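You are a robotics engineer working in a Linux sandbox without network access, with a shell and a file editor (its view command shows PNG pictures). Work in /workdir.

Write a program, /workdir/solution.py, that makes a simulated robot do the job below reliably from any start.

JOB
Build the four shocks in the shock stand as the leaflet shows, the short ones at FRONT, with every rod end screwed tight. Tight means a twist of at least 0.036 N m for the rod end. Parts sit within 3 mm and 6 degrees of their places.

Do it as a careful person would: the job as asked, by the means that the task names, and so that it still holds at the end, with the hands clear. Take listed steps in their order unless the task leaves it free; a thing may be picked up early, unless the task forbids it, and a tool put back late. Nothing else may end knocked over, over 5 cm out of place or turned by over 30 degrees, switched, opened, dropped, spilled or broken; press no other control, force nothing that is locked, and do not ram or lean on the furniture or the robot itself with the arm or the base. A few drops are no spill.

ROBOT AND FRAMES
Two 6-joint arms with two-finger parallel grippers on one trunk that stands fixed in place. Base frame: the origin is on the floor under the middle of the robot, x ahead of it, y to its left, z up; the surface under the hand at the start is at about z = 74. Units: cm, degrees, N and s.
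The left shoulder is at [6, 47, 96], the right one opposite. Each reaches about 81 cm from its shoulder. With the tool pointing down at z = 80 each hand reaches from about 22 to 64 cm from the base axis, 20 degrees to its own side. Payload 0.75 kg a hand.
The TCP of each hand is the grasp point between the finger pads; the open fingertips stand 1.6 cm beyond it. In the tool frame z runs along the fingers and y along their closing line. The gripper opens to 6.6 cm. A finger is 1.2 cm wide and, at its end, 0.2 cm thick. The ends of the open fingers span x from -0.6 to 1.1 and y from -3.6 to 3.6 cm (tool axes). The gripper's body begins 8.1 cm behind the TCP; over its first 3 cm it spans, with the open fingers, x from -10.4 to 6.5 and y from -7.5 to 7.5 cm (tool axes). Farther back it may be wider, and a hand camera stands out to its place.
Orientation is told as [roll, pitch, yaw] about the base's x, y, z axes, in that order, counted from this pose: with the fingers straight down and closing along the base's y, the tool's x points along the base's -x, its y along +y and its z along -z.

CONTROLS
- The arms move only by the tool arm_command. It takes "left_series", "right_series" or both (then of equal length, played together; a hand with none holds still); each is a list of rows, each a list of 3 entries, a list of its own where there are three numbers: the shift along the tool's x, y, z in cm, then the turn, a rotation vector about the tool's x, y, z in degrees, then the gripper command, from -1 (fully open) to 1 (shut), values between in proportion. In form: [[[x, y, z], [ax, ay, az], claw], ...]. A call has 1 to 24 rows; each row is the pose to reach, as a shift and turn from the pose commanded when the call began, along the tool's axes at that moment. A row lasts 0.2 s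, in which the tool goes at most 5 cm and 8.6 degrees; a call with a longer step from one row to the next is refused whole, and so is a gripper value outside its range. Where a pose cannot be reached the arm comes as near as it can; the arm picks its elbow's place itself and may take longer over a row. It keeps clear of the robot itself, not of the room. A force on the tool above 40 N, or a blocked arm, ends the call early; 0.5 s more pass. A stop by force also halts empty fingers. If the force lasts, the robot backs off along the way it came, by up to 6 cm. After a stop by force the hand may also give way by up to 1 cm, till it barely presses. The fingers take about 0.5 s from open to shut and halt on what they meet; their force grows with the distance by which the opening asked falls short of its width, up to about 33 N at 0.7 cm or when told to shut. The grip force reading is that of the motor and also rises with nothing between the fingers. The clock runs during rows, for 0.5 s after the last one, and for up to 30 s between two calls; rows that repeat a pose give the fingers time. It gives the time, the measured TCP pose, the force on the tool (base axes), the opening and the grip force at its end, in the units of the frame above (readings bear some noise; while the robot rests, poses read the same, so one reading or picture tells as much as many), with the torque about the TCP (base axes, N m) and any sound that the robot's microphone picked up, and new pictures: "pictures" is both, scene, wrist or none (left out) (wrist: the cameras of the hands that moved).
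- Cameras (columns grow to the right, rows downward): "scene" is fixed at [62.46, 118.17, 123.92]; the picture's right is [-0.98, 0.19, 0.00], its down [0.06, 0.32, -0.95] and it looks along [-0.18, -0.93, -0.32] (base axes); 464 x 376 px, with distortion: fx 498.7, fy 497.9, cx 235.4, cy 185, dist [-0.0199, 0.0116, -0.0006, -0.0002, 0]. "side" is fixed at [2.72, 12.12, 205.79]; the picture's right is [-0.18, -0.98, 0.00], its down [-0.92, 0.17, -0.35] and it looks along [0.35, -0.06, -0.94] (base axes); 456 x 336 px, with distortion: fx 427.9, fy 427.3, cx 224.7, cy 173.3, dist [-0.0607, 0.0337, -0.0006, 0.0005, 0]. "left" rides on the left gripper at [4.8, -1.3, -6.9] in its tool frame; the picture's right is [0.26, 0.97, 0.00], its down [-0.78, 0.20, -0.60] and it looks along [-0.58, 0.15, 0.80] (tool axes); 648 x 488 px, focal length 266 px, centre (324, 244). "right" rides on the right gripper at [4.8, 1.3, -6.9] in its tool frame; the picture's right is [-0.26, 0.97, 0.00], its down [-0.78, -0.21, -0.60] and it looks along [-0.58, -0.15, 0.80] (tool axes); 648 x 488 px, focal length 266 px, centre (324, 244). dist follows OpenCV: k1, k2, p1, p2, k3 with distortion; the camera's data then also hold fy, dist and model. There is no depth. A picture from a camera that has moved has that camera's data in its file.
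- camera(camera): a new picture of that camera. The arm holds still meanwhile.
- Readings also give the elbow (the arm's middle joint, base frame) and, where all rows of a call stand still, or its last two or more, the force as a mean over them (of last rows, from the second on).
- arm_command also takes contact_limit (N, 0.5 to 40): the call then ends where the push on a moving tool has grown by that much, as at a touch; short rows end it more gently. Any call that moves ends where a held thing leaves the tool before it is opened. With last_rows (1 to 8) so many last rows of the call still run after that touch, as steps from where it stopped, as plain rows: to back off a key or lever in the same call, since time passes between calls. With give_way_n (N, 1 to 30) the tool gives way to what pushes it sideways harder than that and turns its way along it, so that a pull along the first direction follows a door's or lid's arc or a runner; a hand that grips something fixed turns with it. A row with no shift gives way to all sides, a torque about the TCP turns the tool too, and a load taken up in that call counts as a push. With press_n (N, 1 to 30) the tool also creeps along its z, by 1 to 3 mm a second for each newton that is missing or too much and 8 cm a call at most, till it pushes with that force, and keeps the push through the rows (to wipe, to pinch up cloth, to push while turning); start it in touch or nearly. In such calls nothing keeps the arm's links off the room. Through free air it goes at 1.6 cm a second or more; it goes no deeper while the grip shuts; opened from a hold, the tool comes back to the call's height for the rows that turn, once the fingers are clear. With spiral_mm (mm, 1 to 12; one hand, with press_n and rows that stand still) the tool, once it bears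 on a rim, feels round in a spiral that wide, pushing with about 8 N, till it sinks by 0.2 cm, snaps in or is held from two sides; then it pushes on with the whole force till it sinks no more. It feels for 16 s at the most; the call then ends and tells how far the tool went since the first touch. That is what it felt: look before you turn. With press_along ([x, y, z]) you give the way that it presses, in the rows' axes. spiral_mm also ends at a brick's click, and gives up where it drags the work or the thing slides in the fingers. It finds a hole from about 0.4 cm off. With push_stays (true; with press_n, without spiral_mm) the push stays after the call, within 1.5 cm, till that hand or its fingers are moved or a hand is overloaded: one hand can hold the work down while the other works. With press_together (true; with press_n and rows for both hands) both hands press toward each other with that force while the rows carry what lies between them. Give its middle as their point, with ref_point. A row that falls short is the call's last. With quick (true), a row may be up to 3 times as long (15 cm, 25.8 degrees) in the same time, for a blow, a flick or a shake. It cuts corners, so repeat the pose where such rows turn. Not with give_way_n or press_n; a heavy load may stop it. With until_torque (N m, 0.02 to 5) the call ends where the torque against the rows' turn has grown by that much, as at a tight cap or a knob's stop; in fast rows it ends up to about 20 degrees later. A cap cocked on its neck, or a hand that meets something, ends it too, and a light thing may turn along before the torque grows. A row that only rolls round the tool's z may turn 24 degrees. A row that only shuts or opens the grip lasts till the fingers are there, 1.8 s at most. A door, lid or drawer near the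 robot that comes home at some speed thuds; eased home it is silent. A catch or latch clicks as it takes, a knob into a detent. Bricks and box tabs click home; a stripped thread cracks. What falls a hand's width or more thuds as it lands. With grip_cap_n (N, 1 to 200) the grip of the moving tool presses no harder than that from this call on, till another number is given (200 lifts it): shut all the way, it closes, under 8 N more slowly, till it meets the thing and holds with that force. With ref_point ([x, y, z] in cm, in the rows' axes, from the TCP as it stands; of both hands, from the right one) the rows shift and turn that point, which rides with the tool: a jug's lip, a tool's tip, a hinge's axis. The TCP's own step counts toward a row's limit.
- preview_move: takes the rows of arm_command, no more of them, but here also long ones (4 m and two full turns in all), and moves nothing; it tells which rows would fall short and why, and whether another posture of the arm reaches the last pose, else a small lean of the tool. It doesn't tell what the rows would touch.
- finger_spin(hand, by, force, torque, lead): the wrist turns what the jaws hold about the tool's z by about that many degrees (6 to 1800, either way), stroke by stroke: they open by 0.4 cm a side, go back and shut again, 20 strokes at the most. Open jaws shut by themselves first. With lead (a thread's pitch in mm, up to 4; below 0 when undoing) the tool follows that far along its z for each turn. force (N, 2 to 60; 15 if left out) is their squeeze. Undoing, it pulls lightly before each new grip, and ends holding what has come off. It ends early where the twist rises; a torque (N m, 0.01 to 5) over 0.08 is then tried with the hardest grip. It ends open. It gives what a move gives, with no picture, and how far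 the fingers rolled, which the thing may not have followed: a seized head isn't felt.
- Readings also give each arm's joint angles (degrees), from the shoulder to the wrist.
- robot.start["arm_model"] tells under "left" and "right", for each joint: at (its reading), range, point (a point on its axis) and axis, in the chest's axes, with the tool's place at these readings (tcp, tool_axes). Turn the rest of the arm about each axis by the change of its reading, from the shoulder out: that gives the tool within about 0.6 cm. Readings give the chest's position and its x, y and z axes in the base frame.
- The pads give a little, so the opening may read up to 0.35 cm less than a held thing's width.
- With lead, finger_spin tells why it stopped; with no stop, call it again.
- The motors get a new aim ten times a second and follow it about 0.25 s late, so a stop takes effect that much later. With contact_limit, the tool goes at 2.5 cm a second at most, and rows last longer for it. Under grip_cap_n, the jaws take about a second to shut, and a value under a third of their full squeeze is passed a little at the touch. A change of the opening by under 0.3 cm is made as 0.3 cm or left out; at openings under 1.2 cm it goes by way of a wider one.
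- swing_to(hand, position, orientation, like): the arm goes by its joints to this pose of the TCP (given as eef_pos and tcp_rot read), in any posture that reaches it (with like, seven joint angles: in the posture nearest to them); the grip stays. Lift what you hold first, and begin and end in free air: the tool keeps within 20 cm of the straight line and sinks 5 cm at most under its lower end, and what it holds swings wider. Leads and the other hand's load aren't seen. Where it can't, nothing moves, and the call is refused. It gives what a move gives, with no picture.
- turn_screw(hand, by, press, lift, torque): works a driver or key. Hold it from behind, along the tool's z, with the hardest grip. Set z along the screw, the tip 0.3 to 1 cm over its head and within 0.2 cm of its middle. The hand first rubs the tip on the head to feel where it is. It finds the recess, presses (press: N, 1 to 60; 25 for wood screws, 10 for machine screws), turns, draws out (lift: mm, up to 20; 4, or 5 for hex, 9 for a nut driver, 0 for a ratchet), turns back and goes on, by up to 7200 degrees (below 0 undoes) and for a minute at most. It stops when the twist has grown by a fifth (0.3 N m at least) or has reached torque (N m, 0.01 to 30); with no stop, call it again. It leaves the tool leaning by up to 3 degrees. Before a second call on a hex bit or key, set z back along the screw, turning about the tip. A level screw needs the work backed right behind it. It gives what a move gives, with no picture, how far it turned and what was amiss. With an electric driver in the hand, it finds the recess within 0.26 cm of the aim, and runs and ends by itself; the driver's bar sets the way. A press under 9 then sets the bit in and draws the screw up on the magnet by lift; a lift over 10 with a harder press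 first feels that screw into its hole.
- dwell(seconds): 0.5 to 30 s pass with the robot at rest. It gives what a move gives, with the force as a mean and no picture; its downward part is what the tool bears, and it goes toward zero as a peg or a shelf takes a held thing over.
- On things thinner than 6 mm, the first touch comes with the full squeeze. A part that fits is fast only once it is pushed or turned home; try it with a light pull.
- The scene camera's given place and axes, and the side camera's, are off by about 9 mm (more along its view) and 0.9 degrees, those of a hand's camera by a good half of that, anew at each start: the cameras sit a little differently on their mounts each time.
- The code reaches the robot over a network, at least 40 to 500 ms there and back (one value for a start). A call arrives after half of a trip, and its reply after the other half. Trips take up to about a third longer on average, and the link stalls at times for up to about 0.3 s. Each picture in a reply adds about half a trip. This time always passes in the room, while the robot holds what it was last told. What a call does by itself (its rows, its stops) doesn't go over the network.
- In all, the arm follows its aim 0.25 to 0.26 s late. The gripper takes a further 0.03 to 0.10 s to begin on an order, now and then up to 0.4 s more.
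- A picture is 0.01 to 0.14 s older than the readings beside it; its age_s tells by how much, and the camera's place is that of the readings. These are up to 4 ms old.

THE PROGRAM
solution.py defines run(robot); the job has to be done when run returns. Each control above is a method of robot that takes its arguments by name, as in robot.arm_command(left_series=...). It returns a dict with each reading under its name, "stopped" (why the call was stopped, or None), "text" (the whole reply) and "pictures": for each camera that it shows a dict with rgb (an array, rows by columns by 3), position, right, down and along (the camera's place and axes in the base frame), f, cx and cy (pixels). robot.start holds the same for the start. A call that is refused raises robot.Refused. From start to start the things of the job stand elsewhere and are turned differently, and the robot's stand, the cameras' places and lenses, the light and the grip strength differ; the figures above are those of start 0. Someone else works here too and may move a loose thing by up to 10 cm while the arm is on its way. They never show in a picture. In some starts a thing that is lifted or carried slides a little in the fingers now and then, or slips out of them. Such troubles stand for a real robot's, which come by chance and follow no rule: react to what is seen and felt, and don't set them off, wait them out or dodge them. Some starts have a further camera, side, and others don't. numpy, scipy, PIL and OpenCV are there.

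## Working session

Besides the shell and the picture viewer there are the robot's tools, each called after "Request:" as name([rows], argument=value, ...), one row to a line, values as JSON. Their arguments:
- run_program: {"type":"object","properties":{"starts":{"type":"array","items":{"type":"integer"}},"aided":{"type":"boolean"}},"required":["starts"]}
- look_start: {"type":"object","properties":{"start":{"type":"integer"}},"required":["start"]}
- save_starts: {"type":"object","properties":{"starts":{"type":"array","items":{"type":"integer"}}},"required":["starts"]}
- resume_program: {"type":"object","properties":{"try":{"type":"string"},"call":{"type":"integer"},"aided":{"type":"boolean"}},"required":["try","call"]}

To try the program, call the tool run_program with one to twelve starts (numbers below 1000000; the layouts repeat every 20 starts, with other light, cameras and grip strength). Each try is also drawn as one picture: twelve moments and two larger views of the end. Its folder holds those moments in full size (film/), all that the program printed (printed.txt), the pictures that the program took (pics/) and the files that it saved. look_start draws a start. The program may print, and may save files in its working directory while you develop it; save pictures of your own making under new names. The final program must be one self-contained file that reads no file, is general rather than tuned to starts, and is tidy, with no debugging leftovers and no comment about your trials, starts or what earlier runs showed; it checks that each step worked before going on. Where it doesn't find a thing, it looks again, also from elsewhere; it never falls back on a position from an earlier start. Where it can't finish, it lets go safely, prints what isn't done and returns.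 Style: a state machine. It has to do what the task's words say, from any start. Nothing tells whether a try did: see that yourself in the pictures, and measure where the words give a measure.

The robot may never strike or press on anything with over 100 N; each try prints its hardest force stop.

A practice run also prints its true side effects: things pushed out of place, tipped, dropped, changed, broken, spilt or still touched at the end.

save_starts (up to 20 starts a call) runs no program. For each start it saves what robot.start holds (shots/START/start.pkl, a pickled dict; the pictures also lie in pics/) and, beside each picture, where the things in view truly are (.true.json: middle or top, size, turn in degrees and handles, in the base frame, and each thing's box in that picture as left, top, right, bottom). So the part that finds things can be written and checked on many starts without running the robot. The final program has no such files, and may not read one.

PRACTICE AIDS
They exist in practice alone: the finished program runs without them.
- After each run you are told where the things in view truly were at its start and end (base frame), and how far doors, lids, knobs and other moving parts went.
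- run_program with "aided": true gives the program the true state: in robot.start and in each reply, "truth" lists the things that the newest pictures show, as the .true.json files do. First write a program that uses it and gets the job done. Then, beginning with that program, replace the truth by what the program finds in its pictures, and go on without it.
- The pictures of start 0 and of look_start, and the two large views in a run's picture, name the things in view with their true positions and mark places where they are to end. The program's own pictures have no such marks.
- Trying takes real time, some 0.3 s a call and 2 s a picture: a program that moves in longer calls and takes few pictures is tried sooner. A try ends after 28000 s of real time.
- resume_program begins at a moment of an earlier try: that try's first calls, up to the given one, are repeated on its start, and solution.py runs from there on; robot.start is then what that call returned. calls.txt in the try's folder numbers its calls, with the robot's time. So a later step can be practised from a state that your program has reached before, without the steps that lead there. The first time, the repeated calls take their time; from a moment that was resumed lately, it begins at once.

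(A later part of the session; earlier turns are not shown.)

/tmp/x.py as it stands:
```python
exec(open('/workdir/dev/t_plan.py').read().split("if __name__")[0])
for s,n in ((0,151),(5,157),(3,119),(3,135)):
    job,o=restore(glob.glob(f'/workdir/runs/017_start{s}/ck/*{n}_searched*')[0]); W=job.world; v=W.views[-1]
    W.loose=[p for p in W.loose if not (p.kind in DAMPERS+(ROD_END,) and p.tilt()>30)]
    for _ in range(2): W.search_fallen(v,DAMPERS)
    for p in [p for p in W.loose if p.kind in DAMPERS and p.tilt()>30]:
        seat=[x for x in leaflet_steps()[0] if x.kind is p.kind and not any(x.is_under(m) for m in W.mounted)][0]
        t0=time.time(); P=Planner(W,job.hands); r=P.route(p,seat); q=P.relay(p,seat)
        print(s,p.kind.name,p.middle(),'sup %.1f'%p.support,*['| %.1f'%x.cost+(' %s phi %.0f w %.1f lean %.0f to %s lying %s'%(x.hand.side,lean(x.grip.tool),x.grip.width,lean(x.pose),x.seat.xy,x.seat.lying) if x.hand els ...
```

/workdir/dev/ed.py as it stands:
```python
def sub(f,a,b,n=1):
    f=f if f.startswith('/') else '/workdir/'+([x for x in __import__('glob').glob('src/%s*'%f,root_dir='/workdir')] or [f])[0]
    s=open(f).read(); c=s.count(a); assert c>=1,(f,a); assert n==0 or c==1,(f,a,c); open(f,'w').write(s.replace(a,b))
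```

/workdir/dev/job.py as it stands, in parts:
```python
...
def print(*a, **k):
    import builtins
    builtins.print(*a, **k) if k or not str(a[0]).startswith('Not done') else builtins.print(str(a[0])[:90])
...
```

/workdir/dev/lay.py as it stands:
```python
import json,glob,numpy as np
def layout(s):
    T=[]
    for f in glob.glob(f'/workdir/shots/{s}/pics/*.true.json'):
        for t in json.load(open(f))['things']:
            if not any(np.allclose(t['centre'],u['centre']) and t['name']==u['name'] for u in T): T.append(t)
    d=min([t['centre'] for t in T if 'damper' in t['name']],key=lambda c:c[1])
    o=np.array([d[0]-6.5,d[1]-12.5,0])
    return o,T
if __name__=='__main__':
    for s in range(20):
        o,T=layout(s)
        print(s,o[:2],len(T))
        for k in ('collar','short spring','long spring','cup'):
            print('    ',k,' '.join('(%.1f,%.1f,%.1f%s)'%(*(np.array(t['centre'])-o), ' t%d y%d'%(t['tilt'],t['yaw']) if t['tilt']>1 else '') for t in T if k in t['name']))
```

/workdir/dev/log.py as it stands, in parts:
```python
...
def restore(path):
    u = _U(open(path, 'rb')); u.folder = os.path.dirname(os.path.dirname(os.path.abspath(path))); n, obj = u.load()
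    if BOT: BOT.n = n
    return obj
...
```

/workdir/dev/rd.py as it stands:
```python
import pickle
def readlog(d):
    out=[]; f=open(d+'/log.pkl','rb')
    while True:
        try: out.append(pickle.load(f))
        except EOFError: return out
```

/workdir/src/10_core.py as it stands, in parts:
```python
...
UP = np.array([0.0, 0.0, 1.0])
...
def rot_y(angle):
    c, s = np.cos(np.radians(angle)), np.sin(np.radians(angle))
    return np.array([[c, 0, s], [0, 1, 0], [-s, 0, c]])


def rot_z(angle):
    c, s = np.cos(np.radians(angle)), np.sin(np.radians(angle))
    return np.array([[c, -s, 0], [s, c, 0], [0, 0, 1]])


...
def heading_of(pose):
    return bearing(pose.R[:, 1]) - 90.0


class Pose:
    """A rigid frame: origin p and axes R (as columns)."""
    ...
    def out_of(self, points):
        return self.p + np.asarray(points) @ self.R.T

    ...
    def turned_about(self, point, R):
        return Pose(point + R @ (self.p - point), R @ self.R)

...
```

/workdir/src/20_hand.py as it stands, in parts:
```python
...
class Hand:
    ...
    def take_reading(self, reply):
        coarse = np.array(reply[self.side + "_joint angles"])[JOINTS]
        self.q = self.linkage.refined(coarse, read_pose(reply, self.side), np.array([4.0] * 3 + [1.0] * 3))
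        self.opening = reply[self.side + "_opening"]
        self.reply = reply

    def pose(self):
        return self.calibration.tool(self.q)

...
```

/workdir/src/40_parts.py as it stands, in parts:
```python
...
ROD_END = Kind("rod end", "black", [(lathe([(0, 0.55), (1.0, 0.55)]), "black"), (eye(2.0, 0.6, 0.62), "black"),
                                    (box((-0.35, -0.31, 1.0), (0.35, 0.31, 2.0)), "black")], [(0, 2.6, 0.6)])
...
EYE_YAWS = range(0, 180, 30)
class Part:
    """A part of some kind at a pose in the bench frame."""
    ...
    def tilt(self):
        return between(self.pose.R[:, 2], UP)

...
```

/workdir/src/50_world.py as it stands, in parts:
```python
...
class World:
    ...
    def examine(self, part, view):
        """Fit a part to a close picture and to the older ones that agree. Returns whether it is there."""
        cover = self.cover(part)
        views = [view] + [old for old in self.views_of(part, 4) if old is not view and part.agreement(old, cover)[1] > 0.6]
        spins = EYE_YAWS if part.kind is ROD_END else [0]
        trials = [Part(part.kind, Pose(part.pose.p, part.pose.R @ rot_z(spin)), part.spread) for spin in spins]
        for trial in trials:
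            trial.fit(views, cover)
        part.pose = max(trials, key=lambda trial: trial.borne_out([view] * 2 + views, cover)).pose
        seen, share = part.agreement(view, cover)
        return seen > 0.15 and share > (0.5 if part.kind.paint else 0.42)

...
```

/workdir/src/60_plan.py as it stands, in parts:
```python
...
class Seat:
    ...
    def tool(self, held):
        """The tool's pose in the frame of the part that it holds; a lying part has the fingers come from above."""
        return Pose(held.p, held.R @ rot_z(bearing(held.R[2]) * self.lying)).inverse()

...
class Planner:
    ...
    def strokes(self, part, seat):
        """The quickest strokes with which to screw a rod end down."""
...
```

```bash
cd /workdir && python3 - <<'E'
exec(open('/workdir/dev/ed.py').read())
sub('50','''        spins = EYE_YAWS if part.kind is ROD_END else [0]
        trials = [Part(part.kind, Pose(part.pose.p, part.pose.R @ rot_z(spin)), part.spread) for spin in spins]
''','''        spins, flips = (EYE_YAWS, {0, 180 * (part.tilt() > 60)}) if part.kind is ROD_END else ([0], [0])
        poses = [part.pose @ Pose(0 * UP, rot_z(spin)).turned_about(part.kind.middle, rot_y(flip)) for spin in spins for flip in flips]
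        trials = [Part(part.kind, pose, part.spread) for pose in poses]
''')
E
python3 dev/t_app.py rod 021_start74:670:900 021_start77:600:900; for s in 73 74 77; do echo == $s; grep -E "eye|TIGHT|TRUE \[|STROKES" runs/021_start$s/log.txt | grep -v loose | sed -E 's/\[.(short|long) damper \[[^]]*\]//; s/ sup ([0-9.]+) \[[^]]*\]/ \1/' | cut -c1-175; done | head -120
```

```text
74 678 True rod end tilt 90->90 (log 90) moved 0.23 [1.   0.85] 1 1 0.5s
77 691 True rod end tilt 90->90 (log 90) moved 0.00 [1.   0.89] 1 1 0.5s
77 705 True rod end tilt 90->90 (log 90) moved 0.00 [1.   0.87] 1 1 0.3s
77 719 True rod end tilt 90->90 (log 90) moved 0.00 [1.   0.96] 1 1 0.2s
== 73
[454 930] STROKES right span 150 step 23 real 13
[455 930]    eye 150 0.82 hd -237.7  y-90.0 t0']
[458 942]    eye 125 0.73 hd -237.9  y-85.0 t0']
[461 948]    eye 110 0.76 hd -238.2  y-97.0 t0']
[464 953]    eye 111 0.78 hd -238.1  y-96.0 t0']
[477 971] TIGHT 1 [ 0.08 -0.08 -0.08] sup 0.73
[478 971]    TRUE ['[ 0.   7.2 81.2] y-88.0 t0', '[ 0.1  2.4 81.2] y-89.0 t0', '[ 0.  -7.2 82. ] y-88.0 t0', '[ 0.  -2.4 82. ] y-87.0 t0']
[520 1096] STROKES right span 240 step 23 real 200
[521 1096]    eye 144 0.89 hd -196.1  y-97.0 t0']
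[524 1103]    eye 130 0.84 hd -195.9  y-97.0 t0']
[530 1122]    eye 128 0.83 hd -196.0  y-97.0 t0']
[538 1134] TIGHT 2 [ 0.03 -0.1   0.02] sup 0.88
[539 1134]    TRUE ['[ 0.   7.2 81.2] y-88.0 t0', '[ 0.1  2.4 81.2] y-89.0 t0', '[ 0.  -7.2 82. ] y-88.0 t0', '[ 0.  -2.4 82. ] y-89.0 t0']
[596 1290] STROKES right span 240 step 23 real 228
[597 1290]    eye 143 0.88 hd -200.2  y-97.0 t0']
[601 1306]    eye 127 0.90 hd -200.1  y-97.0 t0']
[604 1313]    eye 127 0.87 hd -199.9  y-97.0 t0']
[615 1331] TIGHT 3 [-0.01  0.   -0.19] sup 0.88
[616 1331]    TRUE ['[ 0.   7.2 81.2] y-88.0 t0', '[ 0.1  2.4 81.2] y-89.0 t0', '[ 0.  -7.2 82. ] y-90.0 t0', '[ 0.  -2.4 82. ] y-90.0 t0']
[651 1413] STROKES left span 100 step 22 real 8
[653 1415]    eye 47 0.88 hd -0.3  y-94.0 t0']
[657 1425]    eye 7 0.90 hd -0.3  y-96.0 t0']
[660 1433]    eye 88 0.88 hd -0.5  y-97.0 t0']
[663 1442]    eye 172 0.88 hd -0.4  y-95.0 t0']
[666 1449]    eye 63 0.87 hd -0.3  y-97.0 t0']
[669 1458]    eye 154 0.89 hd -0.2  y-96.0 t0']
[672 1468]    eye 51 0.87 hd -0.4  y-97.0 t0']
[676 1477]    eye 140 0.87 hd -0.3  y-93.0 t0']
[679 1485]    eye 50 0.87 hd -0.3  y-97.0 t0']
[683 1495]    eye 139 0.85 hd 0.0  y-96.0 t0']
[687 1504]    eye 52 0.88 hd -0.2  y-97.0 t0']
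[691 1514]    eye 143 0.86 hd -0.3  y-96.0 t0']
[694 1522]    eye 58 0.88 hd -0.3  y-97.0 t0']
[697 1531]    eye 146 0.85 hd -0.1  y-97.0 t0']
[701 1542]    eye 59 0.87 hd -0.1  y-95.0 t0']
[705 1552]    eye 148 0.85 hd -0.0  y-92.0 t0']
[708 1559]    eye 51 0.87 hd -0.5  y-97.0 t0']
[711 1570]    eye 175 0.88 hd -0.3  y-97.0 t0']
[714 1581]    eye 55 0.85 hd -0.1  y-96.0 t0']
[718 1591]    eye 111 0.87 hd -0.2  y-97.0 t0']
[721 1600]    eye 48 0.89 hd -0.5  y-97.0 t0']
[725 1611]    eye 110 0.89 hd -0.4  y-97.0 t0']
[728 1620]    eye 47 0.87 hd -0.5  y-97.0 t0']
[731 1629]    eye 109 0.88 hd -0.5  y-97.0 t0']
[734 1638]    eye 45 0.84 hd -0.5  y-97.0 t0']
[737 1648]    eye 104 0.87 hd -0.4  y-97.0 t0']
[741 1658]    eye 107 0.88 hd -0.2  y-96.0 t0']
[750 1671] TIGHT 4 [-0.03  0.09 -0.02] sup 0.86
[751 1671]    TRUE ['[ 0.   7.2 81.2] y-90.0 t0', '[ 0.1  2.4 81.2] y-89.0 t0', '[ 0.  -7.2 82. ] y-90.0 t0', '[ 0.  -2.5 82. ] y-90.0 t0']
== 74
[489 922] STROKES right span 240 step 23 real 223
[490 922]    eye 143 0.90 hd -199.8  y-97.0 t0']
[493 925]    eye 138 0.90 hd -199.7  y-97.0 t0']
[496 932]    eye 126 0.88 hd -199.6  y-97.0 t0']
[499 939]    eye 121 0.89 hd -199.5  y-97.0 t0']
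[508 952] TIGHT 1 [-0.    0.09  0.08] sup 0.89
[509 952]    TRUE ['[ 0.   7.2 81.2] y-90.0 t0', '[ 0.   2.4 81.2] y-94.0 t0', '[ 0.  -7.2 82. ] y-90.0 t0', '[ 0.  -2.4 82. ] y-85.0 t0']
[552 1076] STROKES right span 160 step 23 real 225
[553 1076]    eye 106 0.90 hd -232.5  y-97.0 t0']
[558 1085]    eye 102 0.90 hd -231.9  y-95.0 t0']
[570 1101] TIGHT 2 [ 0.09 -0.06 -0.07] sup 0.64
[571 1101]    TRUE ['[ 0.   7.2 81.2] y-90.0 t0', '[ 0.1  2.4 81.2] y-90.0 t0', '[ 0.  -7.2 82. ] y-90.0 t0', '[ 0.  -2.4 82. ] y-85.0 t0']
[629 1249] STROKES right span 240 step 23 real 219
[630 1249]    eye 131 0.89 hd -195.9  y-96.0 t0']
[634 1255]    eye 129 0.90 hd -195.8  y-97.0 t0']
[637 1260]    eye 129 0.91 hd -195.6  y-96.0 t0']
[645 1271] TIGHT 3 [-0.01 -0.06 -0.05] sup 0.90
[646 1271]    TRUE ['[ 0.   7.2 81.2] y-90.0 t0', '[ 0.1  2.4 81.2] y-90.0 t0', '[ 0.  -7.2 82. ] y-90.0 t0', '[-0.1 -2.4 82. ] y-90.0 t0']
== 77
[452 876] STROKES right span 240 step 23 real 224
[453 876]    eye 153 0.88 hd -195.7  y-97.0 t0']
[457 884]    eye 134 0.90 hd -195.6  y-96.0 t0']
[460 891]    eye 132 0.87 hd -195.1  y-97.0 t0']
[468 902] TIGHT 1 [-0.01 -0.09 -0.01] sup 0.90
[469 902]    TRUE ['[ 0.   7.2 81.2] y-94.0 t0', '[ 0.   2.3 81.2] y-91.0 t0', '[ 0.1 -7.3 82. ] y-90.0 t0', '[-0.1 -2.5 82. ] y-89.0 t0']
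[586 1095] STROKES right span 170 step 23 real 223
[587 1095]    eye 129 0.90 hd -227.0  y-96.0 t0']
[590 1102]    eye 114 0.89 hd -227.3  y-97.0 t0']
[593 1108]    eye 112 0.85 hd -227.1  y-96.0 t0']
[605 1124] TIGHT 2 [ 0.03 -0.07 -0.03] sup 0.77
[606 1124]    TRUE ['[ 0.   7.2 81.2] y-94.0 t0', '[ 0.   2.4 81.2] y-84.0 t0', '[ 0.1 -7.3 82. ] y-90.0 t0', '[-0.1 -2.4 82. ] y-89.0 t0']
[669 1274] STROKES right span 240 step 23 real 233
[670 1274]    eye 155 0.89 hd -199.3  y-97.0 t0']
[674 1291]    eye 128 0.86 hd -199.7  y-97.0 t0']
[677 1299]    eye 126 0.88 hd -199.3  y-97.0 t0']
[688 1318] TIGHT 3 [-0.04 -0.03 -0.18] sup 0.91
[689 1318]    TRUE ['[ 0.   7.2 81.2] y-94.0 t0', '[ 0.   2.4 81.2] y-84.0 t0', '[-0.1 -7.3 82. ] y-89.0 t0', '[-0.1 -2.5 82. ] y-89.0 t0']
[763 1511] STROKES left span 90 step 22 real 314
[765 1513]    eye 121 0.88 hd -5.8  y-96.0 t0']
[769 1522]    eye 50 0.89 hd -5.8  y-96.0 t0']
[773 1531]    eye 51 0.90 hd -5.9  y-97.0 t0']
[783 1544] TIGHT 4 [ 0.05  0.1  -0.14] sup 0.86
[784 1544]    TRUE ['[ 0.1  7.3 81.2] y-89.0 t0', '[ 0.   2.4 81.2] y-84.0 t0', '[-0.1 -7.3 82. ] y-89.0 t0', '[-0.1 -2.4 82. ] y-89.0 t0']
```

```bash
cd /workdir && awk '/^\[59[3-9] |^\[60[0-5] /' runs/021_start77/log.txt | cut -c1-210; echo; awk '/^\[46[0-8] /' runs/021_start77/log.txt | cut -c1-210; python3 - <<'E'
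exec(open('/workdir/dev/off.py').read())
d='/workdir/runs/021_start77'; job,O=restore(d+'/ck/0586_tighten_.pkl'); h=job.strokes.hand; print(job.strokes.first,job.strokes.last,job.strokes.grip.tool.R[2])
for n,name,kw,r in readlog(d):
    if 592<=n<=604 and name=='arm_command': h.take_reading(r); P=h.pose(); print(n,'%.1f'%heading_of(P),P.out_of(job.strokes.point),h.opening,[t['yaw'] for t in r.get('truth') or [] if 'damper' in t['name']])
E
```

```text
[593 1108]    look r True 66 0.52 [ 0.01  0.    0.   -0.   -0.01 -0.01]
[593 1108]    eye 112 sup 0.85 [ 0.1  -0.08  0.01] hd -227.1 ['short damper [ 0.   2.4 81.2] y-96.0 t0']
[593 1108] == centre
[594 1109]    move r 1 to [-0.1   2.6  87.77] miss [ 0.13  0.   -0.52] dq [-0.08  0.71 -0.36 -0.05 -0.16 -0.53] F [0.1, -0.7, -2.1] T [0.03, -0.07, 0.0] op 2.16 0.0 
[595 1111]    move r 1 to [-0.1   2.6  87.77] miss [ 0.04  0.03 -0.35] dq [-0.02  0.34  0.03  0.05 -0.31 -0.12] F [2.1, 1.3, -0.3] T [-0.08, 0.02, -0.01] op 2.16 0.0 
[596 1112]    move r 1 to [-0.1   2.6  87.77] miss [ 0.14  0.14 -0.32] dq [ 0.01  0.38 -0.11 -0.03 -0.61 -0.08] F [10.0, 9.5, -0.3] T [-0.01, 0.1, 0.02] op 2.16 0.0 
[597 1113]    move r 1 to [-0.1   2.6  87.77] miss [-0.02  0.07 -0.24] dq [ 0.02 -0.05  0.58  0.13 -0.75 -0.05] F [0.9, 1.3, -0.3] T [-0.03, -0.02, 0.0] op 2.16 0.1 
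[597 1113]    settled r [-0.02  0.08 -0.24] [0.29 0.25 0.02]
[598 1116]    move r 4 to [-0.07  2.61 87.77] miss [ 0.04  0.09 -0.13] dq [ 0.    0.17 -0.06  0.1  -0.27 -0.68] F [-4.1, -3.1, -0.5] T [-0.01, -0.09, 0.11] op 1.11 16.9 
[599 1117]    opening r 2.2 -> 2.21 0.2 
[600 1118]    move r 1 to [-0.07  2.61 87.77] miss [0.06 0.08 0.17] dq [-0.02  0.11 -0.52  0.08  0.26 -0.26] F [-4.6, -4.3, -1.0] T [-0.1, 0.05, -0.08] op 2.21 0.0 
[600 1118]    settled r [0.07 0.09 0.17] [ 0.17 -0.03  0.25]
[601 1120]    move r 3 to [-0.1   2.6  87.77] miss [0.14 0.21 0.14] dq [-0.03  0.49 -1.19  0.22  0.44 -0.04] F [-2.5, -2.7, 2.4] T [0.02, 0.1, -0.09] op 1.05 25.0 
[602 1121]    opening r 2.2 -> 2.14 0.0 
[603 1122]    opening r 2.8000000000000003 -> 2.75 0.0 
[604 1124]    move r 4 to [ 0.03  2.78 90.94] miss [ 0.15  0.19 -0.03] dq [ 0.03  0.32 -0.55 -0.02 -0.22 -0.19] F [3.0, 3.1, 0.6] T [0.02, -0.1, -0.03] op 2.75 0.1 
[605 1124]    look r True 93 0.67 [-0.01 -0.    0.   -0.01  0.01 -0.  ]
[605 1124] TIGHT 2 [ 0.03 -0.07 -0.03] sup 0.77

[460 891]    look r True 88 0.45 [ 0.   -0.    0.   -0.01  0.   -0.02]
[460 891]    eye 132 sup 0.87 [ 0.03 -0.02 -0.11] hd -195.1 ['long damper [ 0.  -2.4 82. ] y-97.0 t0']
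[460 891] == centre
[461 893]    move r 2 to [-0.23 -2.2  89.25] miss [-0.06 -0.11 -0.16] dq [-0.03 -0.09  0.47 -0.03 -0.22 -0.37] F [0.9, 1.2, -0.9] T [-0.02, 0.04, 0.07] op 2.18 0.1 
[461 893]    settled r [-0.06 -0.12 -0.16] [-0.13  0.1   0.34]
[462 895]    move r 4 to [-0.19 -2.17 89.25] miss [-0.13 -0.12 -0.12] dq [-0.04  0.07  0.11  0.14  0.35 -0.59] F [-2.7, -3.4, -0.8] T [0.01, 0.1, 0.1] op 1.11 16.3 
[463 896]    opening r 2.2 -> 2.23 0.1 
[463 896]    settled r [ 0.01 -0.11 -0.14] [-0.27  0.07  0.4 ]
[464 898]    move r 3 to [-0.22 -2.19 89.25] miss [-0.1  -0.1  -0.09] dq [-0.03 -0.07  0.3   0.08  0.04 -0.53] F [-8.2, -7.6, -1.1] T [0.09, -0.16, 0.01] op 1.09 25.0 
[465 899]    opening r 2.2 -> 2.18 0.1 
[466 900]    opening r 2.8000000000000003 -> 2.79 0.0 
[467 902]    move r 4 to [-0.35 -2.37 92.69] miss [-0.2  -0.12 -0.41] dq [ 0.02  0.15  0.52  0.1   0.03 -0.36] F [-4.6, -5.4, -3.2] T [0.01, -0.11, -0.03] op 2.79 0.0 
[468 902]    look r True 116 0.58 [-0.    0.01 -0.    0.01  0.01 -0.01]
[468 902] TIGHT 1 [-0.01 -0.09 -0.01] sup 0.90
132.73777426531257 -37.26222573468745 [-0.09  0.   -1.  ]
592 -227.1 [ 0.15  2.49 85.99] 2.16 [-94.0, -96.0, -90.0, -89.0]
594 -241.8 [ 0.13  2.39 85.63] 2.16 [-94.0, -96.0, -90.0, -89.0]
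595 -242.2 [ 0.03  2.43 85.81] 2.16 [-94.0, -96.0, -90.0, -89.0]
596 -242.2 [ 0.14  2.54 85.83] 2.16 [-94.0, -96.0, -90.0, -89.0]
597 -242.2 [-0.02  2.47 85.91] 2.16 [-94.0, -96.0, -90.0, -89.0]
598 -251.6 [ 0.04  2.49 86.02] 1.11 [-94.0, -98.0, -90.0, -89.0]
599 -251.7 [ 0.06  2.55 86.03] 2.21 [-94.0, -96.0, -90.0, -89.0]
600 -252.0 [ 0.06  2.48 86.32] 2.21 [-94.0, -96.0, -90.0, -89.0]
601 -244.7 [ 0.13  2.62 86.29] 1.05 [-94.0, -81.0, -90.0, -89.0]
602 -244.5 [ 0.13  2.54 85.93] 2.14 [-94.0, -84.0, -90.0, -89.0]
603 -244.5 [ 0.12  2.58 85.81] 2.75 [-94.0, -84.0, -90.0, -89.0]
604 -244.3 [ 0.28  2.78 89.29] 2.75 [-94.0, -84.0, -90.0, -89.0]
```

```bash
cd /workdir && ls && wc -l src/* && cat build.py
```

```text
build.py
dev
old
pics
runs
shots
solution.py
src
start0
v
   352 src/10_core.py
   209 src/20_hand.py
   201 src/30_view.py
   333 src/40_parts.py
   210 src/50_world.py
   377 src/60_plan.py
   504 src/70_job.py
  2186 total
#!/usr/bin/env python3
"""build.py            -> final solution.py (src only)
   build.py dev/x.py.. -> src + dev/log.py + the given files"""
import sys, glob
files = sorted(glob.glob('/workdir/src/[0-9]*.py'))
extra = [a for a in sys.argv[1:] if a.endswith('.py')]
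sets = [a for a in sys.argv[1:] if '=' in a]
text = ''.join(open(f).read() for f in files)
if len(sys.argv) > 1:
    text += '\n\n' + open('/workdir/dev/log.py').read() + '\n' + '\n'.join(sets) + '\n' + ''.join('\n' + open(f).read() for f in extra)
compile(text, 'solution.py', 'exec')
open('/workdir/solution.py', 'w').write(text)
print(len(text.splitlines()), 'lines')
```

```bash
cd /workdir && cat src/70_job*
```

```text
# ---------------------------------------------------------------------------------------------------------------------
# The job
# ---------------------------------------------------------------------------------------------------------------------

# Where to look for the stand, in the base frame, with y toward the hand's own side.
STAND_SEARCH = [(45, 10), (45, -10), (45, 30), (32, 10), (58, 15)]
# Looks over the bench: x, y toward the hand's own side, lean, heading off the arm's plane, roll.
SURVEY = [(-2, 0, 10, 0, 0), (-10, 6, 0, 0, 50), (2, 2, 35, -25, 0), (-12, 8, 15, 0, -60), (-2, 8, 30, 30, 20),
          (-12, 20, 10, 0, 110), (-16, 24, 0, 0, 0), (-12, 36, 5, 0, 40), (2, 24, 10, 0, 0), (6, 34, 15, 0, -30)]
SEARCH_GRID = [(x, y) for x in (-17, -4, 9) for y in (-42, -25, -8, 8, 25, 42)]
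# Offsets in x, y and yaw for one try after another at getting a part in.
SEEK = [(0, 0, 0), (0, 0, 0), (0.08, 0, 8), (-0.08, 0, -8), (0, 0.08, -14), (0, -0.08, 14), (0.1, 0.08, -4),
        (-0.1, -0.08, 4), (-0.1, 0.08, 20), (0.1, -0.08, -20)]
SEAT_TORQUE = 0.16
THREAD_PITCH, THREAD_TURNS = 0.07, 8.0
LIGHT_GRIP = 0.75
SLOT_PLAY = 7.5
MOST_SETBACKS = 40


class Job:
    """The state machine: each state is a method that returns the next state, or None at the end."""

    def __init__(self, robot):
        self.robot = robot
        self.hands = [Hand(robot, "left"), Hand(robot, "right")]
        self.world, self.steps = World(), leaflet_steps()
        self.filled, self.tight = {}, set()
        self.turns, self.tighten_tries = dict.fromkeys(self.steps[-1], 0.0), dict.fromkeys(self.steps[-1], 0)
        self.route = self.strokes = self.yaw = self.level = self.missed_at = None
        self.outlooks, self.searches, self.tries, self.setbacks = [], 0, 0, 0

    def run(self, state):
        while state:
            try:
                patience = MOST_SETBACKS + 8 * any(hand.load for hand in self.hands)
                state = self.finish() if self.setbacks > patience else state()
            except (Trouble, self.robot.Refused) as trouble:
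                self.setback(trouble)
                state = self.recover

    def setback(self, reason):
        print("Setback:", reason)
        self.setbacks += 1

    def slack_rod_ends(self):
        """The seats whose rod ends are on and still worth turning."""
        return [seat for seat, tries in self.tighten_tries.items() if seat in self.filled and seat not in self.tight and tries < 4]

    # Moving and looking

    def planner(self):
        return Planner(self.world, self.hands)

    def other(self, hand):
        return self.hands[hand is self.hands[0]]

    def travel(self, hand, goal, *later):
        """Take a hand to a pose. The other hand is parked if it is in the way there or at the later poses."""
        other, planner = self.other(hand), self.planner()
        hand.regain_aim()
        crowded = min(planner.room(hand, pose, FULL_OPENING, other.solids(), 50.0, True) for pose in (goal, *later)) < 2.5
        path = None if crowded and not other.load else planner.path(hand, goal, other.solids())
        if path is None and not other.parked and not other.load:
            self.park(other)
            path = planner.path(hand, goal, other.solids())
        if path is None:
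            raise Trouble("the %s hand has no free way" % hand.side)
        hand.follow_joints(path)

    def park(self, hand):
        if not hand.parked:
            hand.regain_aim()
            path = self.planner().path(hand, hand.calibration.tool(PARKED), self.other(hand).solids())
            if path is None:
                raise Trouble("the %s hand has no free way back" % hand.side)
            hand.follow_joints(path)
            hand.parked = True

    def look(self, hand):
        other = self.other(hand)
        picture = self.robot.camera(camera=hand.side)["pictures"][hand.side]
        view = View(hand, picture, other.gripper.solids(round(other.opening, 1)).placed(other.pose()))
        view.locate(sum((h.load.kind.solids.placed(h.pose() @ h.held) for h in self.hands if h.load), self.world.parts()))
        return view

    @staticmethod
    def outlook(hand, x, y, lean, heading=0.0, roll=0.0, distance=30.0, lowest=95.0, z=76.0):
        """A high pose from which a hand sees a place, leaning as little more than asked as reach allows; or None."""
        target = np.array([x, y, z])
        for more in range(0, 50, 4):
            R = tool_axes(hand.azimuth(target) + heading, lean + more) @ rot_z(roll)
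            short = lowest - hand.looking(target, R, distance).p[2]
            pose = hand.looking(target, R, distance + 1.3 * max(short, 0.0))
            if hand.slack(pose) > 0:
                return pose
        return None

    # States

    def find_stand(self):
        """Fix the bench frame; until then the hands only move high above the table."""
        self.world.loose = [Part(LONG_DAMPER, Pose(hole, np.eye(3))) for hole in RACK_HOLES]
        for hand, side in zip(self.hands[::-1], (-1, 1)):
            other = self.other(hand)
            other.regain_aim()
            other.follow_joints(other.joint_path(other.q, PARKED))
            other.parked = True
            for target in [None] + STAND_SEARCH:
                pose = target and self.outlook(hand, target[0], side * target[1], 15, 20 * side, distance=36, lowest=99)
                if pose:
                    hand.regain_aim()
                    hand.follow_joints(hand.joint_path(hand.q, hand.joints(pose)))
                if self._makes_out_stand(hand):
                    other.calibration.guess_bench(*hand.calibration.stand())
                    return self.survey
        self.setback("the shock stand was not found")
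        return None

    def _makes_out_stand(self, hand):
        picture = self.robot.camera(camera=hand.side)["pictures"][hand.side]
        rough = View(hand, picture).rough_stand()
        for flip in (0, 180) if rough else ():
            hand.calibration.guess_bench(rough[0], rough[1] + flip)
            if View(hand, picture).locate(self.world.parts()):
                return True
        hand.calibration.guess_bench(np.zeros(2), 0.0)
        return False

    def survey(self):
        """Each hand looks over its half of the bench, which also calibrates its arm."""
        views = []
        for hand in sorted(self.hands, key=lambda hand: hand.parked):
            self.park(self.other(hand))
            side = np.sign(hand.calibration.shoulder()[1])
            for x, y, lean, heading, roll in SURVEY:
                pose = self.outlook(hand, x, side * y, lean, side * heading, side * roll)
                if pose:
                    self.travel(hand, pose)
                    views.append(self.look(hand))
        views = [view for view in views if view.located or view.locate(self.world.parts())]
        if any(sum(view.hand is hand for view in views) < 3 for hand in self.hands):
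            raise Trouble("a camera has made out too little of the bench")
        self.world.take_in_survey(views)
        return self.choose

    def choose(self):
        """The next part of the leaflet's first unfinished step."""
        if self.slack_rod_ends():
            return self.run_down
        for step in self.steps:
            seats = [seat for seat in step if seat not in self.filled]
            if seats:
                self.route, self.yaw, self.tries = self.planner().next_route(seats), None, 0
                return self.approach if self.route else self.search
        return self.finish

    def search(self):
        """Take another look, first where a part went missing, then all over the table."""
        if not self.outlooks:
            self.searches += 1
            if self.searches > 3:
                return self.finish
            near = [] if self.missed_at is None else [tuple(self.missed_at[:2])] * 2
            grid = sorted(SEARCH_GRID, key=lambda xy: norm(np.subtract(xy, near[0] if near else 0)))
            self.outlooks = [(xy, 70 * ((self.searches + k) % 3 - 1)) for k, xy in enumerate(near + grid)]
        xy, roll = self.outlooks.pop(0)
        hand = min(self.hands, key=lambda hand: norm(hand.calibration.shoulder()[:2] - xy))
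        planner = self.planner()
        for pose in (self.outlook(hand, *xy, 5, roll=roll, distance=25, lowest=92), self.outlook(hand, *xy, 5)):
            if pose and planner.room(hand, pose, FULL_OPENING, planner.obstacles(), 0.0) > 1.5:
                hand.want_opening(FULL_OPENING)
                self.travel(hand, pose)
                self.world.take_in(self.look(hand))
                break
        return self.choose

    def approach(self):
        """Hover by the part and see exactly where it is now."""
        route = self.route
        hand, part, planned = route.hand, route.part, route.pose
        hand.want_opening(route.opening)
        self.travel(hand, backed_off(planned), planned)
        view = self.look(hand)
        self.world.take_in(view, part)
        if part not in self.world.loose or not self.world.examine(part, view):
            self.setback("a %s is not where it was" % part.kind.name)
            self.world.distrust(part)
            hand.mishaps.append(planned)
            self.missed_at = part.middle()
            return self.choose
        _, route.pose, route.opening = self.planner().pick(hand, part, route.grip, heading_of(planned))
        if route.pose is None:
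            self.setback("a %s cannot be taken as planned" % part.kind.name)
            return self.choose
        change = route.pose.minus(planned)
        if norm(change[:3]) < 2.5 and norm(change[3:]) < 25:
            return self.pick
        self.setbacks += 0.2
        return self.approach

    def pick(self):
        route = self.route
        hand, part = route.hand, route.part
        point, above = route.grip.tool.into(UP * route.grip.tip), route.pose.shifted(0.9 * UP)
        hand.want_opening(route.opening)
        hand.follow(hand.pose().line_to(route.pose.shifted(3.2 * UP), 1.5) + route.pose.shifted(3.2 * UP).line_to(above, 0.8))
        hand.settle(above, point, sideways=0.1, upright=0.3, tries=3)
        hand.settle(route.pose, point, sideways=0.15, upright=0.1, tries=3)
        hand.set_opening(0.0)
        held = hand.pose().inverse() @ min(part.frames(), key=lambda frame: frame.R[:, 2] @ route.pose.R[:, 2])
        held.p[1] -= held.out_of(UP * route.grip.tip)[1]
        if not self._grips(hand):
            self.setback("the fingers missed a %s" % part.kind.name)
            self.world.distrust(part)
            hand.mishaps.append(route.pose)
            self._let_go(hand, route.opening, 4.0)
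            return self.choose
        self.world.loose.remove(part)
        hand.load, hand.held = part, held
        self.outlooks, self.searches = [], 0
        hand.straight(hand.pose().shifted(3.0 * UP), 0.8)
        return self.carry

    def _grips(self, hand):
        width = self.route.grip.width
        return (0.7 * width - 0.15 if width > 2 else 0.12) < hand.opening < max(width, 1.1) + 0.3

    def _let_go(self, hand, opening, rise):
        hand.load = None
        hand.set_opening(opening)
        hand.straight(self.planner().raised(hand, hand.pose(), hand.pose().p[2] + rise), 1.0)

    def carry(self):
        """Bring the part over its seat, and see with both cameras how it sits in the fingers."""
        route = self.route
        hand, seat, observer = route.hand, route.seat, self.other(route.hand)
        for look in range(4):
            planner, there = self.planner(), look + self.tries > 0
            choices = [seat.yaws] if seat.yaws and there else [[self.yaw], None] if there else [None]
            plans = [planner.place(hand, hand.load, hand.held, route.grip.width, seat, yaws) for yaws in choices]
            if plans[-1][0] >= NO_WAY:
                return self.put_aside
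            _, self.yaw, self.level = next(plan for plan in plans if plan[0] < NO_WAY)
            hover, low = (seat.at(z, self.yaw) @ seat.tool(hand.held) for z in (seat.clear, self.level))
            change = hover.minus(hand.pose())
            if look and norm(change[:3]) < 1.2 and norm(change[3:]) < 7:
                break
            if there and norm(change[3:]) < 60:
                hand.straight(hover, 1.0)
            else:
                self.travel(hand, hover, low)
            if seat.lying:
                return self.insert if self._grips(hand) else self.lose
            views, path = [self.look(hand)], planner.watch(observer, hand, low, seat)
            if path:
                observer.want_opening(FULL_OPENING)
                observer.regain_aim()
                observer.follow_joints(path)
            if path is not None:
                views.append(self.look(observer))
            if not self._grips(hand):
                return self.lose
            if not self._measure_load(hand, views) and seat.name:
                self.setback("a %s sits badly in the fingers" % seat.kind.name)
                return self.put_aside
        return self.insert

    def _measure_load(self, hand, views):
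        tool = hand.pose()
        part = seen_in_hand(hand.load.kind, tool, hand.held, views, self.world.cover())
        if part and part.kind in DAMPERS and len(views) > 1:
            spins = np.arange(0, 180, 3)
            part.pose = Pose(part.pose.p, part.pose.R @ rot_z(bearing(part.pose.R.T @ tool.R[:, 1]) - 90))
            self.route.misfits = self.route.misfits * 0.7 + eye_misfits(part, views[1], spins)
            part.pose = Pose(part.pose.p, part.pose.R @ rot_z(spins[self.route.misfits.argmin()]))
        if part:
            hand.held = tool.inverse() @ part.pose
        return part

    def insert(self):
        """Lower the part in short pushes for as long as the readings show it going in."""
        hand, seat = self.route.hand, self.route.seat
        dx, dy, spin = SEEK[self.tries]
        tool, foot = seat.tool(hand.held), hand.held.p

        def at(z):
            return seat.at(z, self.yaw + spin * bool(seat.yaws)).shifted([dx, dy, 0]) @ tool

        def height():
            return hand.pose().out_of(foot)[2]

        above = at(seat.entry + 0.45)
        if norm(above.minus(hand.pose()) * [1, 1, 1, 0.3, 0.3, 0.3]) > 1.3:
            hand.straight(above, 0.8)
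        hand.settle(above, foot, sideways=seat.play, upright=0.25)
        z, before = seat.entry, np.inf
        while z < before - 0.25 and (z > self.level + 0.2 or before == np.inf):
            hand.creep(at(max(z - 1.3, self.level - seat.push)), foot, rows=4)
            z, before = height(), z
        if z < self.level + seat.leeway and (seat not in self.turns or self._has_caught(hand, seat, z)):
            return self.release
        self.tries += 1
        hand.straight(at(seat.clear), 0.8)
        if self.tries < len(SEEK):
            return self.carry
        self.setback("a %s will not go in" % seat.kind.name)
        return self.put_aside

    def _has_caught(self, hand, seat, z):
        """Whether a rod end, pushed down to z, has taken hold of its rod: then a light pull lifts the whole shock."""
        observer, pressed, lift = self.other(hand), hand.pose(), 0.0
        before = self.look(observer)
        for pull in (0.6, 0.75, 0.9, 1.1):
            if lift < 0.35:
                hand.creep(pressed.shifted(pull * UP), hand.held.p, rows=2)
                lift = hand.pose().p[2] - pressed.p[2]
        rise = self.world.rise_on(seat, before, self.look(observer))
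        if z > self.level + 0.08 if rise is None else rise < lift / 3:
            return False
        hand.creep(pressed.shifted(-0.3 * UP), hand.held.p, rows=3)
        return True

    def release(self):
        hand, seat = self.route.hand, self.route.seat
        tip = hand.pose().out_of(PAD)[:, 2].min()
        self._let_go(hand, self.route.grip.width + 1.0, max(2.5, seat.clear - tip))
        return self.check

    def _inspect(self, hand, seat, yaws, highest):
        """The part on a seat, as the pictures have it. Unless it is plainly low enough, look from more sides."""
        views = [self.look(looker) for looker in self.hands if not looker.parked]
        for heading in (0, 35, -35, None):
            seen = self.world.seen_on(seat, yaws, views)
            if heading is None or seen.support > 0.45 and seen.pose.p[2] < highest:
                return seen
            pose = self.outlook(hand, *seat.xy, 30, heading, distance=20, lowest=92, z=seat.seated + seat.kind.height / 2)
            if pose:
                hand.want_opening(FULL_OPENING)
                self.travel(hand, pose)
                views.append(self.look(hand))

    def check(self):
        """See whether the part sits where it should."""
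        hand, seat, part = self.route.hand, self.route.seat, self.route.part
        highest = seat.seated + (0.75 if seat.kind is ROD_END else 0.3)
        seen = self._inspect(hand, seat, [self.yaw], highest)
        if seen.support < 0.3:
            self.setback("a %s did not stay in its place" % seat.kind.name)
            self.missed_at = seen.middle()
        elif seat.name and seen.pose.p[2] < highest:
            part.pose = seat.at(seat.seated, self.yaw)
            self.world.mounted.append(part)
            self.filled[seat] = part
            print("In place:", seat.name)
        else:
            if seat.name:
                self.setback("a %s sits too high" % seat.kind.name)
            part.pose, part.support = seen.pose, 2.0
            part.spread = IN_HOLE if seat.kind in DAMPERS and not seat.lying else RESTING
            part.failures += 0.3
            self.world.loose.append(part)
        return self.choose

    def put_aside(self):
        """Stand the part somewhere free, to be taken again with another grip."""
        route, planner = self.route, self.planner()
        hand = route.hand
        route.part.failures += 1
        self.setbacks += 0.5
        rests = [rest for rest in planner.rests(hand.load) if norm(rest.xy - route.seat.xy) > 0.1]
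        for rest in sorted(rests, key=lambda rest: norm(rest.xy - hand.pose().p[:2])):
            if planner.place(hand, hand.load, hand.held, route.grip.width, rest)[1] is not None:
                route.seat, route.stops, self.tries = rest, 0, 0
                return self.carry
        raise Trouble("there is no place to put a %s down" % hand.load.kind.name)

    def lose(self):
        """A part has slipped out. Over its seat it may have dropped into place; elsewhere it has to be found again."""
        hand, part = self.route.hand, self._load_as_held()
        self.setback("a %s slipped from the fingers" % part.kind.name)
        self.missed_at = part.middle()
        if self.yaw is not None and self.route.seat.is_under(part):
            return self.release
        hand.load = None
        hand.set_opening(FULL_OPENING / 2)
        return self.search

    def _load_as_held(self):
        hand = self.route.hand
        return Part(hand.load.kind, hand.pose() @ hand.held)

    def run_down(self):
        """Spin a rod end down its thread in brisk strokes, with a grip so light that it slips at the thread's end."""
        seat = self.slack_rod_ends()[0]
        self.tighten_tries[seat] += 1
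        strokes = self.strokes = self.planner().strokes(self.filled[seat], seat)
        hand, first, last = strokes.hand, strokes.first, strokes.last
        hand.want_opening(SWING_OPENING)
        self.travel(hand, strokes.at(first, 3.5), *[strokes.at(heading) for heading in np.linspace(first, last, 5)])
        hand.straight(strokes.at(first), 0.8)
        poses, openings = [], []
        while self.turns[seat] < THREAD_TURNS:
            rise = THREAD_PITCH * (THREAD_TURNS - self.turns[seat]) / 2
            for start, end, opening in ((first, last, LIGHT_GRIP), (last, first, SWING_OPENING)):
                swing = strokes.swing(start, end, strokes.step, rise)
                poses += swing + swing[-1:]
                openings += [opening] * (len(swing) + 1)
            self.turns[seat] += (first - last) / 360
        if poses:
            hand.follow(poses, openings=openings, quick=True)
        return self.tighten

    def tighten(self):
        """Turn on with a full grip. The rod end is tight once its eye stands still while the fingers twist on it."""
        strokes = self.strokes
        hand, seat, first = strokes.hand, strokes.seat, strokes.first
        eye, twist, turned = None, 0.0, 0.0
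        while turned < THREAD_TURNS:
            hand.settle(strokes.at(first), strokes.point, sideways=0.2, upright=0.3, tries=2)
            strokes.eye = self.world.eye_on(seat, self.look(hand))
            if strokes.eye is None:
                break
            if eye is None or abs(wrap(strokes.eye - eye, 180)) > 9:
                eye, twist = strokes.eye, 0.0
            if abs(wrap(twist, 180)) > 27:
                return self.centre
            hand.want_opening(0.0)
            hand.follow(strokes.swing(first, strokes.last, 7.6), until_torque=SEAT_TORQUE)
            advance = wrap(first - heading_of(hand.pose()) - 150) + 150
            twist, turned = twist + advance, turned + max(advance / 360, 0.15)
            hand.want_opening(SWING_OPENING)
            hand.follow(strokes.swing(first - advance, first, strokes.step), quick=True)
        self._let_go(hand, SWING_OPENING + 0.6, 3.5)
        seen = self._inspect(hand, seat, EYE_YAWS, seat.seated + 0.1)
        if seen.support < 0.3:
            self.world.mounted.remove(self.filled.pop(seat))
            self.missed_at, self.turns[seat] = seen.middle(), 0.0
        self.setback(seat.name + (" does not get tight" if seat in self.filled else " has come off"))
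        return self.choose

    def centre(self):
        """The twist has turned the damper to one side of its slot. Take the rod end by its shank, make sure of that
        with a light turn, and turn it back."""
        strokes = self.strokes
        hand, seat, eye = strokes.hand, strokes.seat, strokes.eye
        low = min(np.arange(strokes.first - 10, strokes.last, -5), key=lambda heading: abs(wrap(heading + 5 - eye, 180)))
        hand.follow(strokes.swing(strokes.first, low + 10, strokes.step), quick=True)
        for start, end, opening in ((low + 10, low, LIGHT_GRIP), (low, low + SLOT_PLAY, 0.0)):
            hand.settle(strokes.at(start), strokes.point, sideways=0.15, upright=0.3, tries=3)
            hand.want_opening(opening)
            hand.follow(strokes.swing(start, end, 3.0))
            hand.set_opening(SWING_OPENING)
        self._let_go(hand, SWING_OPENING + 0.6, 3.5)
        if self._inspect(hand, seat, EYE_YAWS, seat.seated + 0.1).pose.p[2] < seat.seated + 0.1:
            self.tight.add(seat)
            print("Tight:", seat.name)
        else:
            self.setback(seat.name + " is stuck too high")
        return self.choose

    def recover(self):
        """After a stop or a refusal, go on with what a hand still holds, or else lift the hands clear."""
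        route = self.route
        if route and route.hand.load:
            part, self.tries = self._load_as_held(), 0
            route.stops += 1
            if not self._grips(route.hand):
                return self.lose
            if route.seat in self.turns and route.seat.is_under(part) and part.pose.p[2] < route.seat.entry + 0.1:
                # A rod end that may have caught its rod must not be pulled away.
                return self.release
            return self.carry if route.stops % 3 else self.put_aside
        for hand in self.hands:
            if not hand.parked and hand.pose().p[2] < 92:
                self._let_go(hand, min(hand.opening + 1.0, FULL_OPENING), 4.0)
        return self.choose if self.world.views else self.survey

    def _set_down(self, hand):
        """Lower a load until it is about to touch something, and let it go."""
        planner, pose = self.planner(), hand.pose()
        while planner.room(hand, pose.shifted(-0.3 * UP), hand.opening, planner.obstacles(hand.load), 0.0, True) > 0:
            pose = pose.shifted(-0.3 * UP)
        hand.straight(pose, 0.8)
        self._let_go(hand, hand.opening + 1.0, 4.0)

    def finish(self):
        for hand in sorted(self.hands, key=lambda hand: not hand.load):
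            try:
                if hand.load:
                    self._set_down(hand)
                self.park(hand)
            except (Trouble, self.robot.Refused) as trouble:
                print("The %s hand stays where it is: %s" % (hand.side, trouble))
        undone = [seat.name + " is not in place" for step in self.steps for seat in step if seat not in self.filled]
        undone += [seat.name + " is not tight" for seat in self.steps[-1] if seat in self.filled and seat not in self.tight]
        print("Not done: " + "; ".join(undone) if undone else "All four shocks are built and their rod ends are tight.")


def run(robot):
    job = Job(robot)
    job.run(job.find_stand)
```

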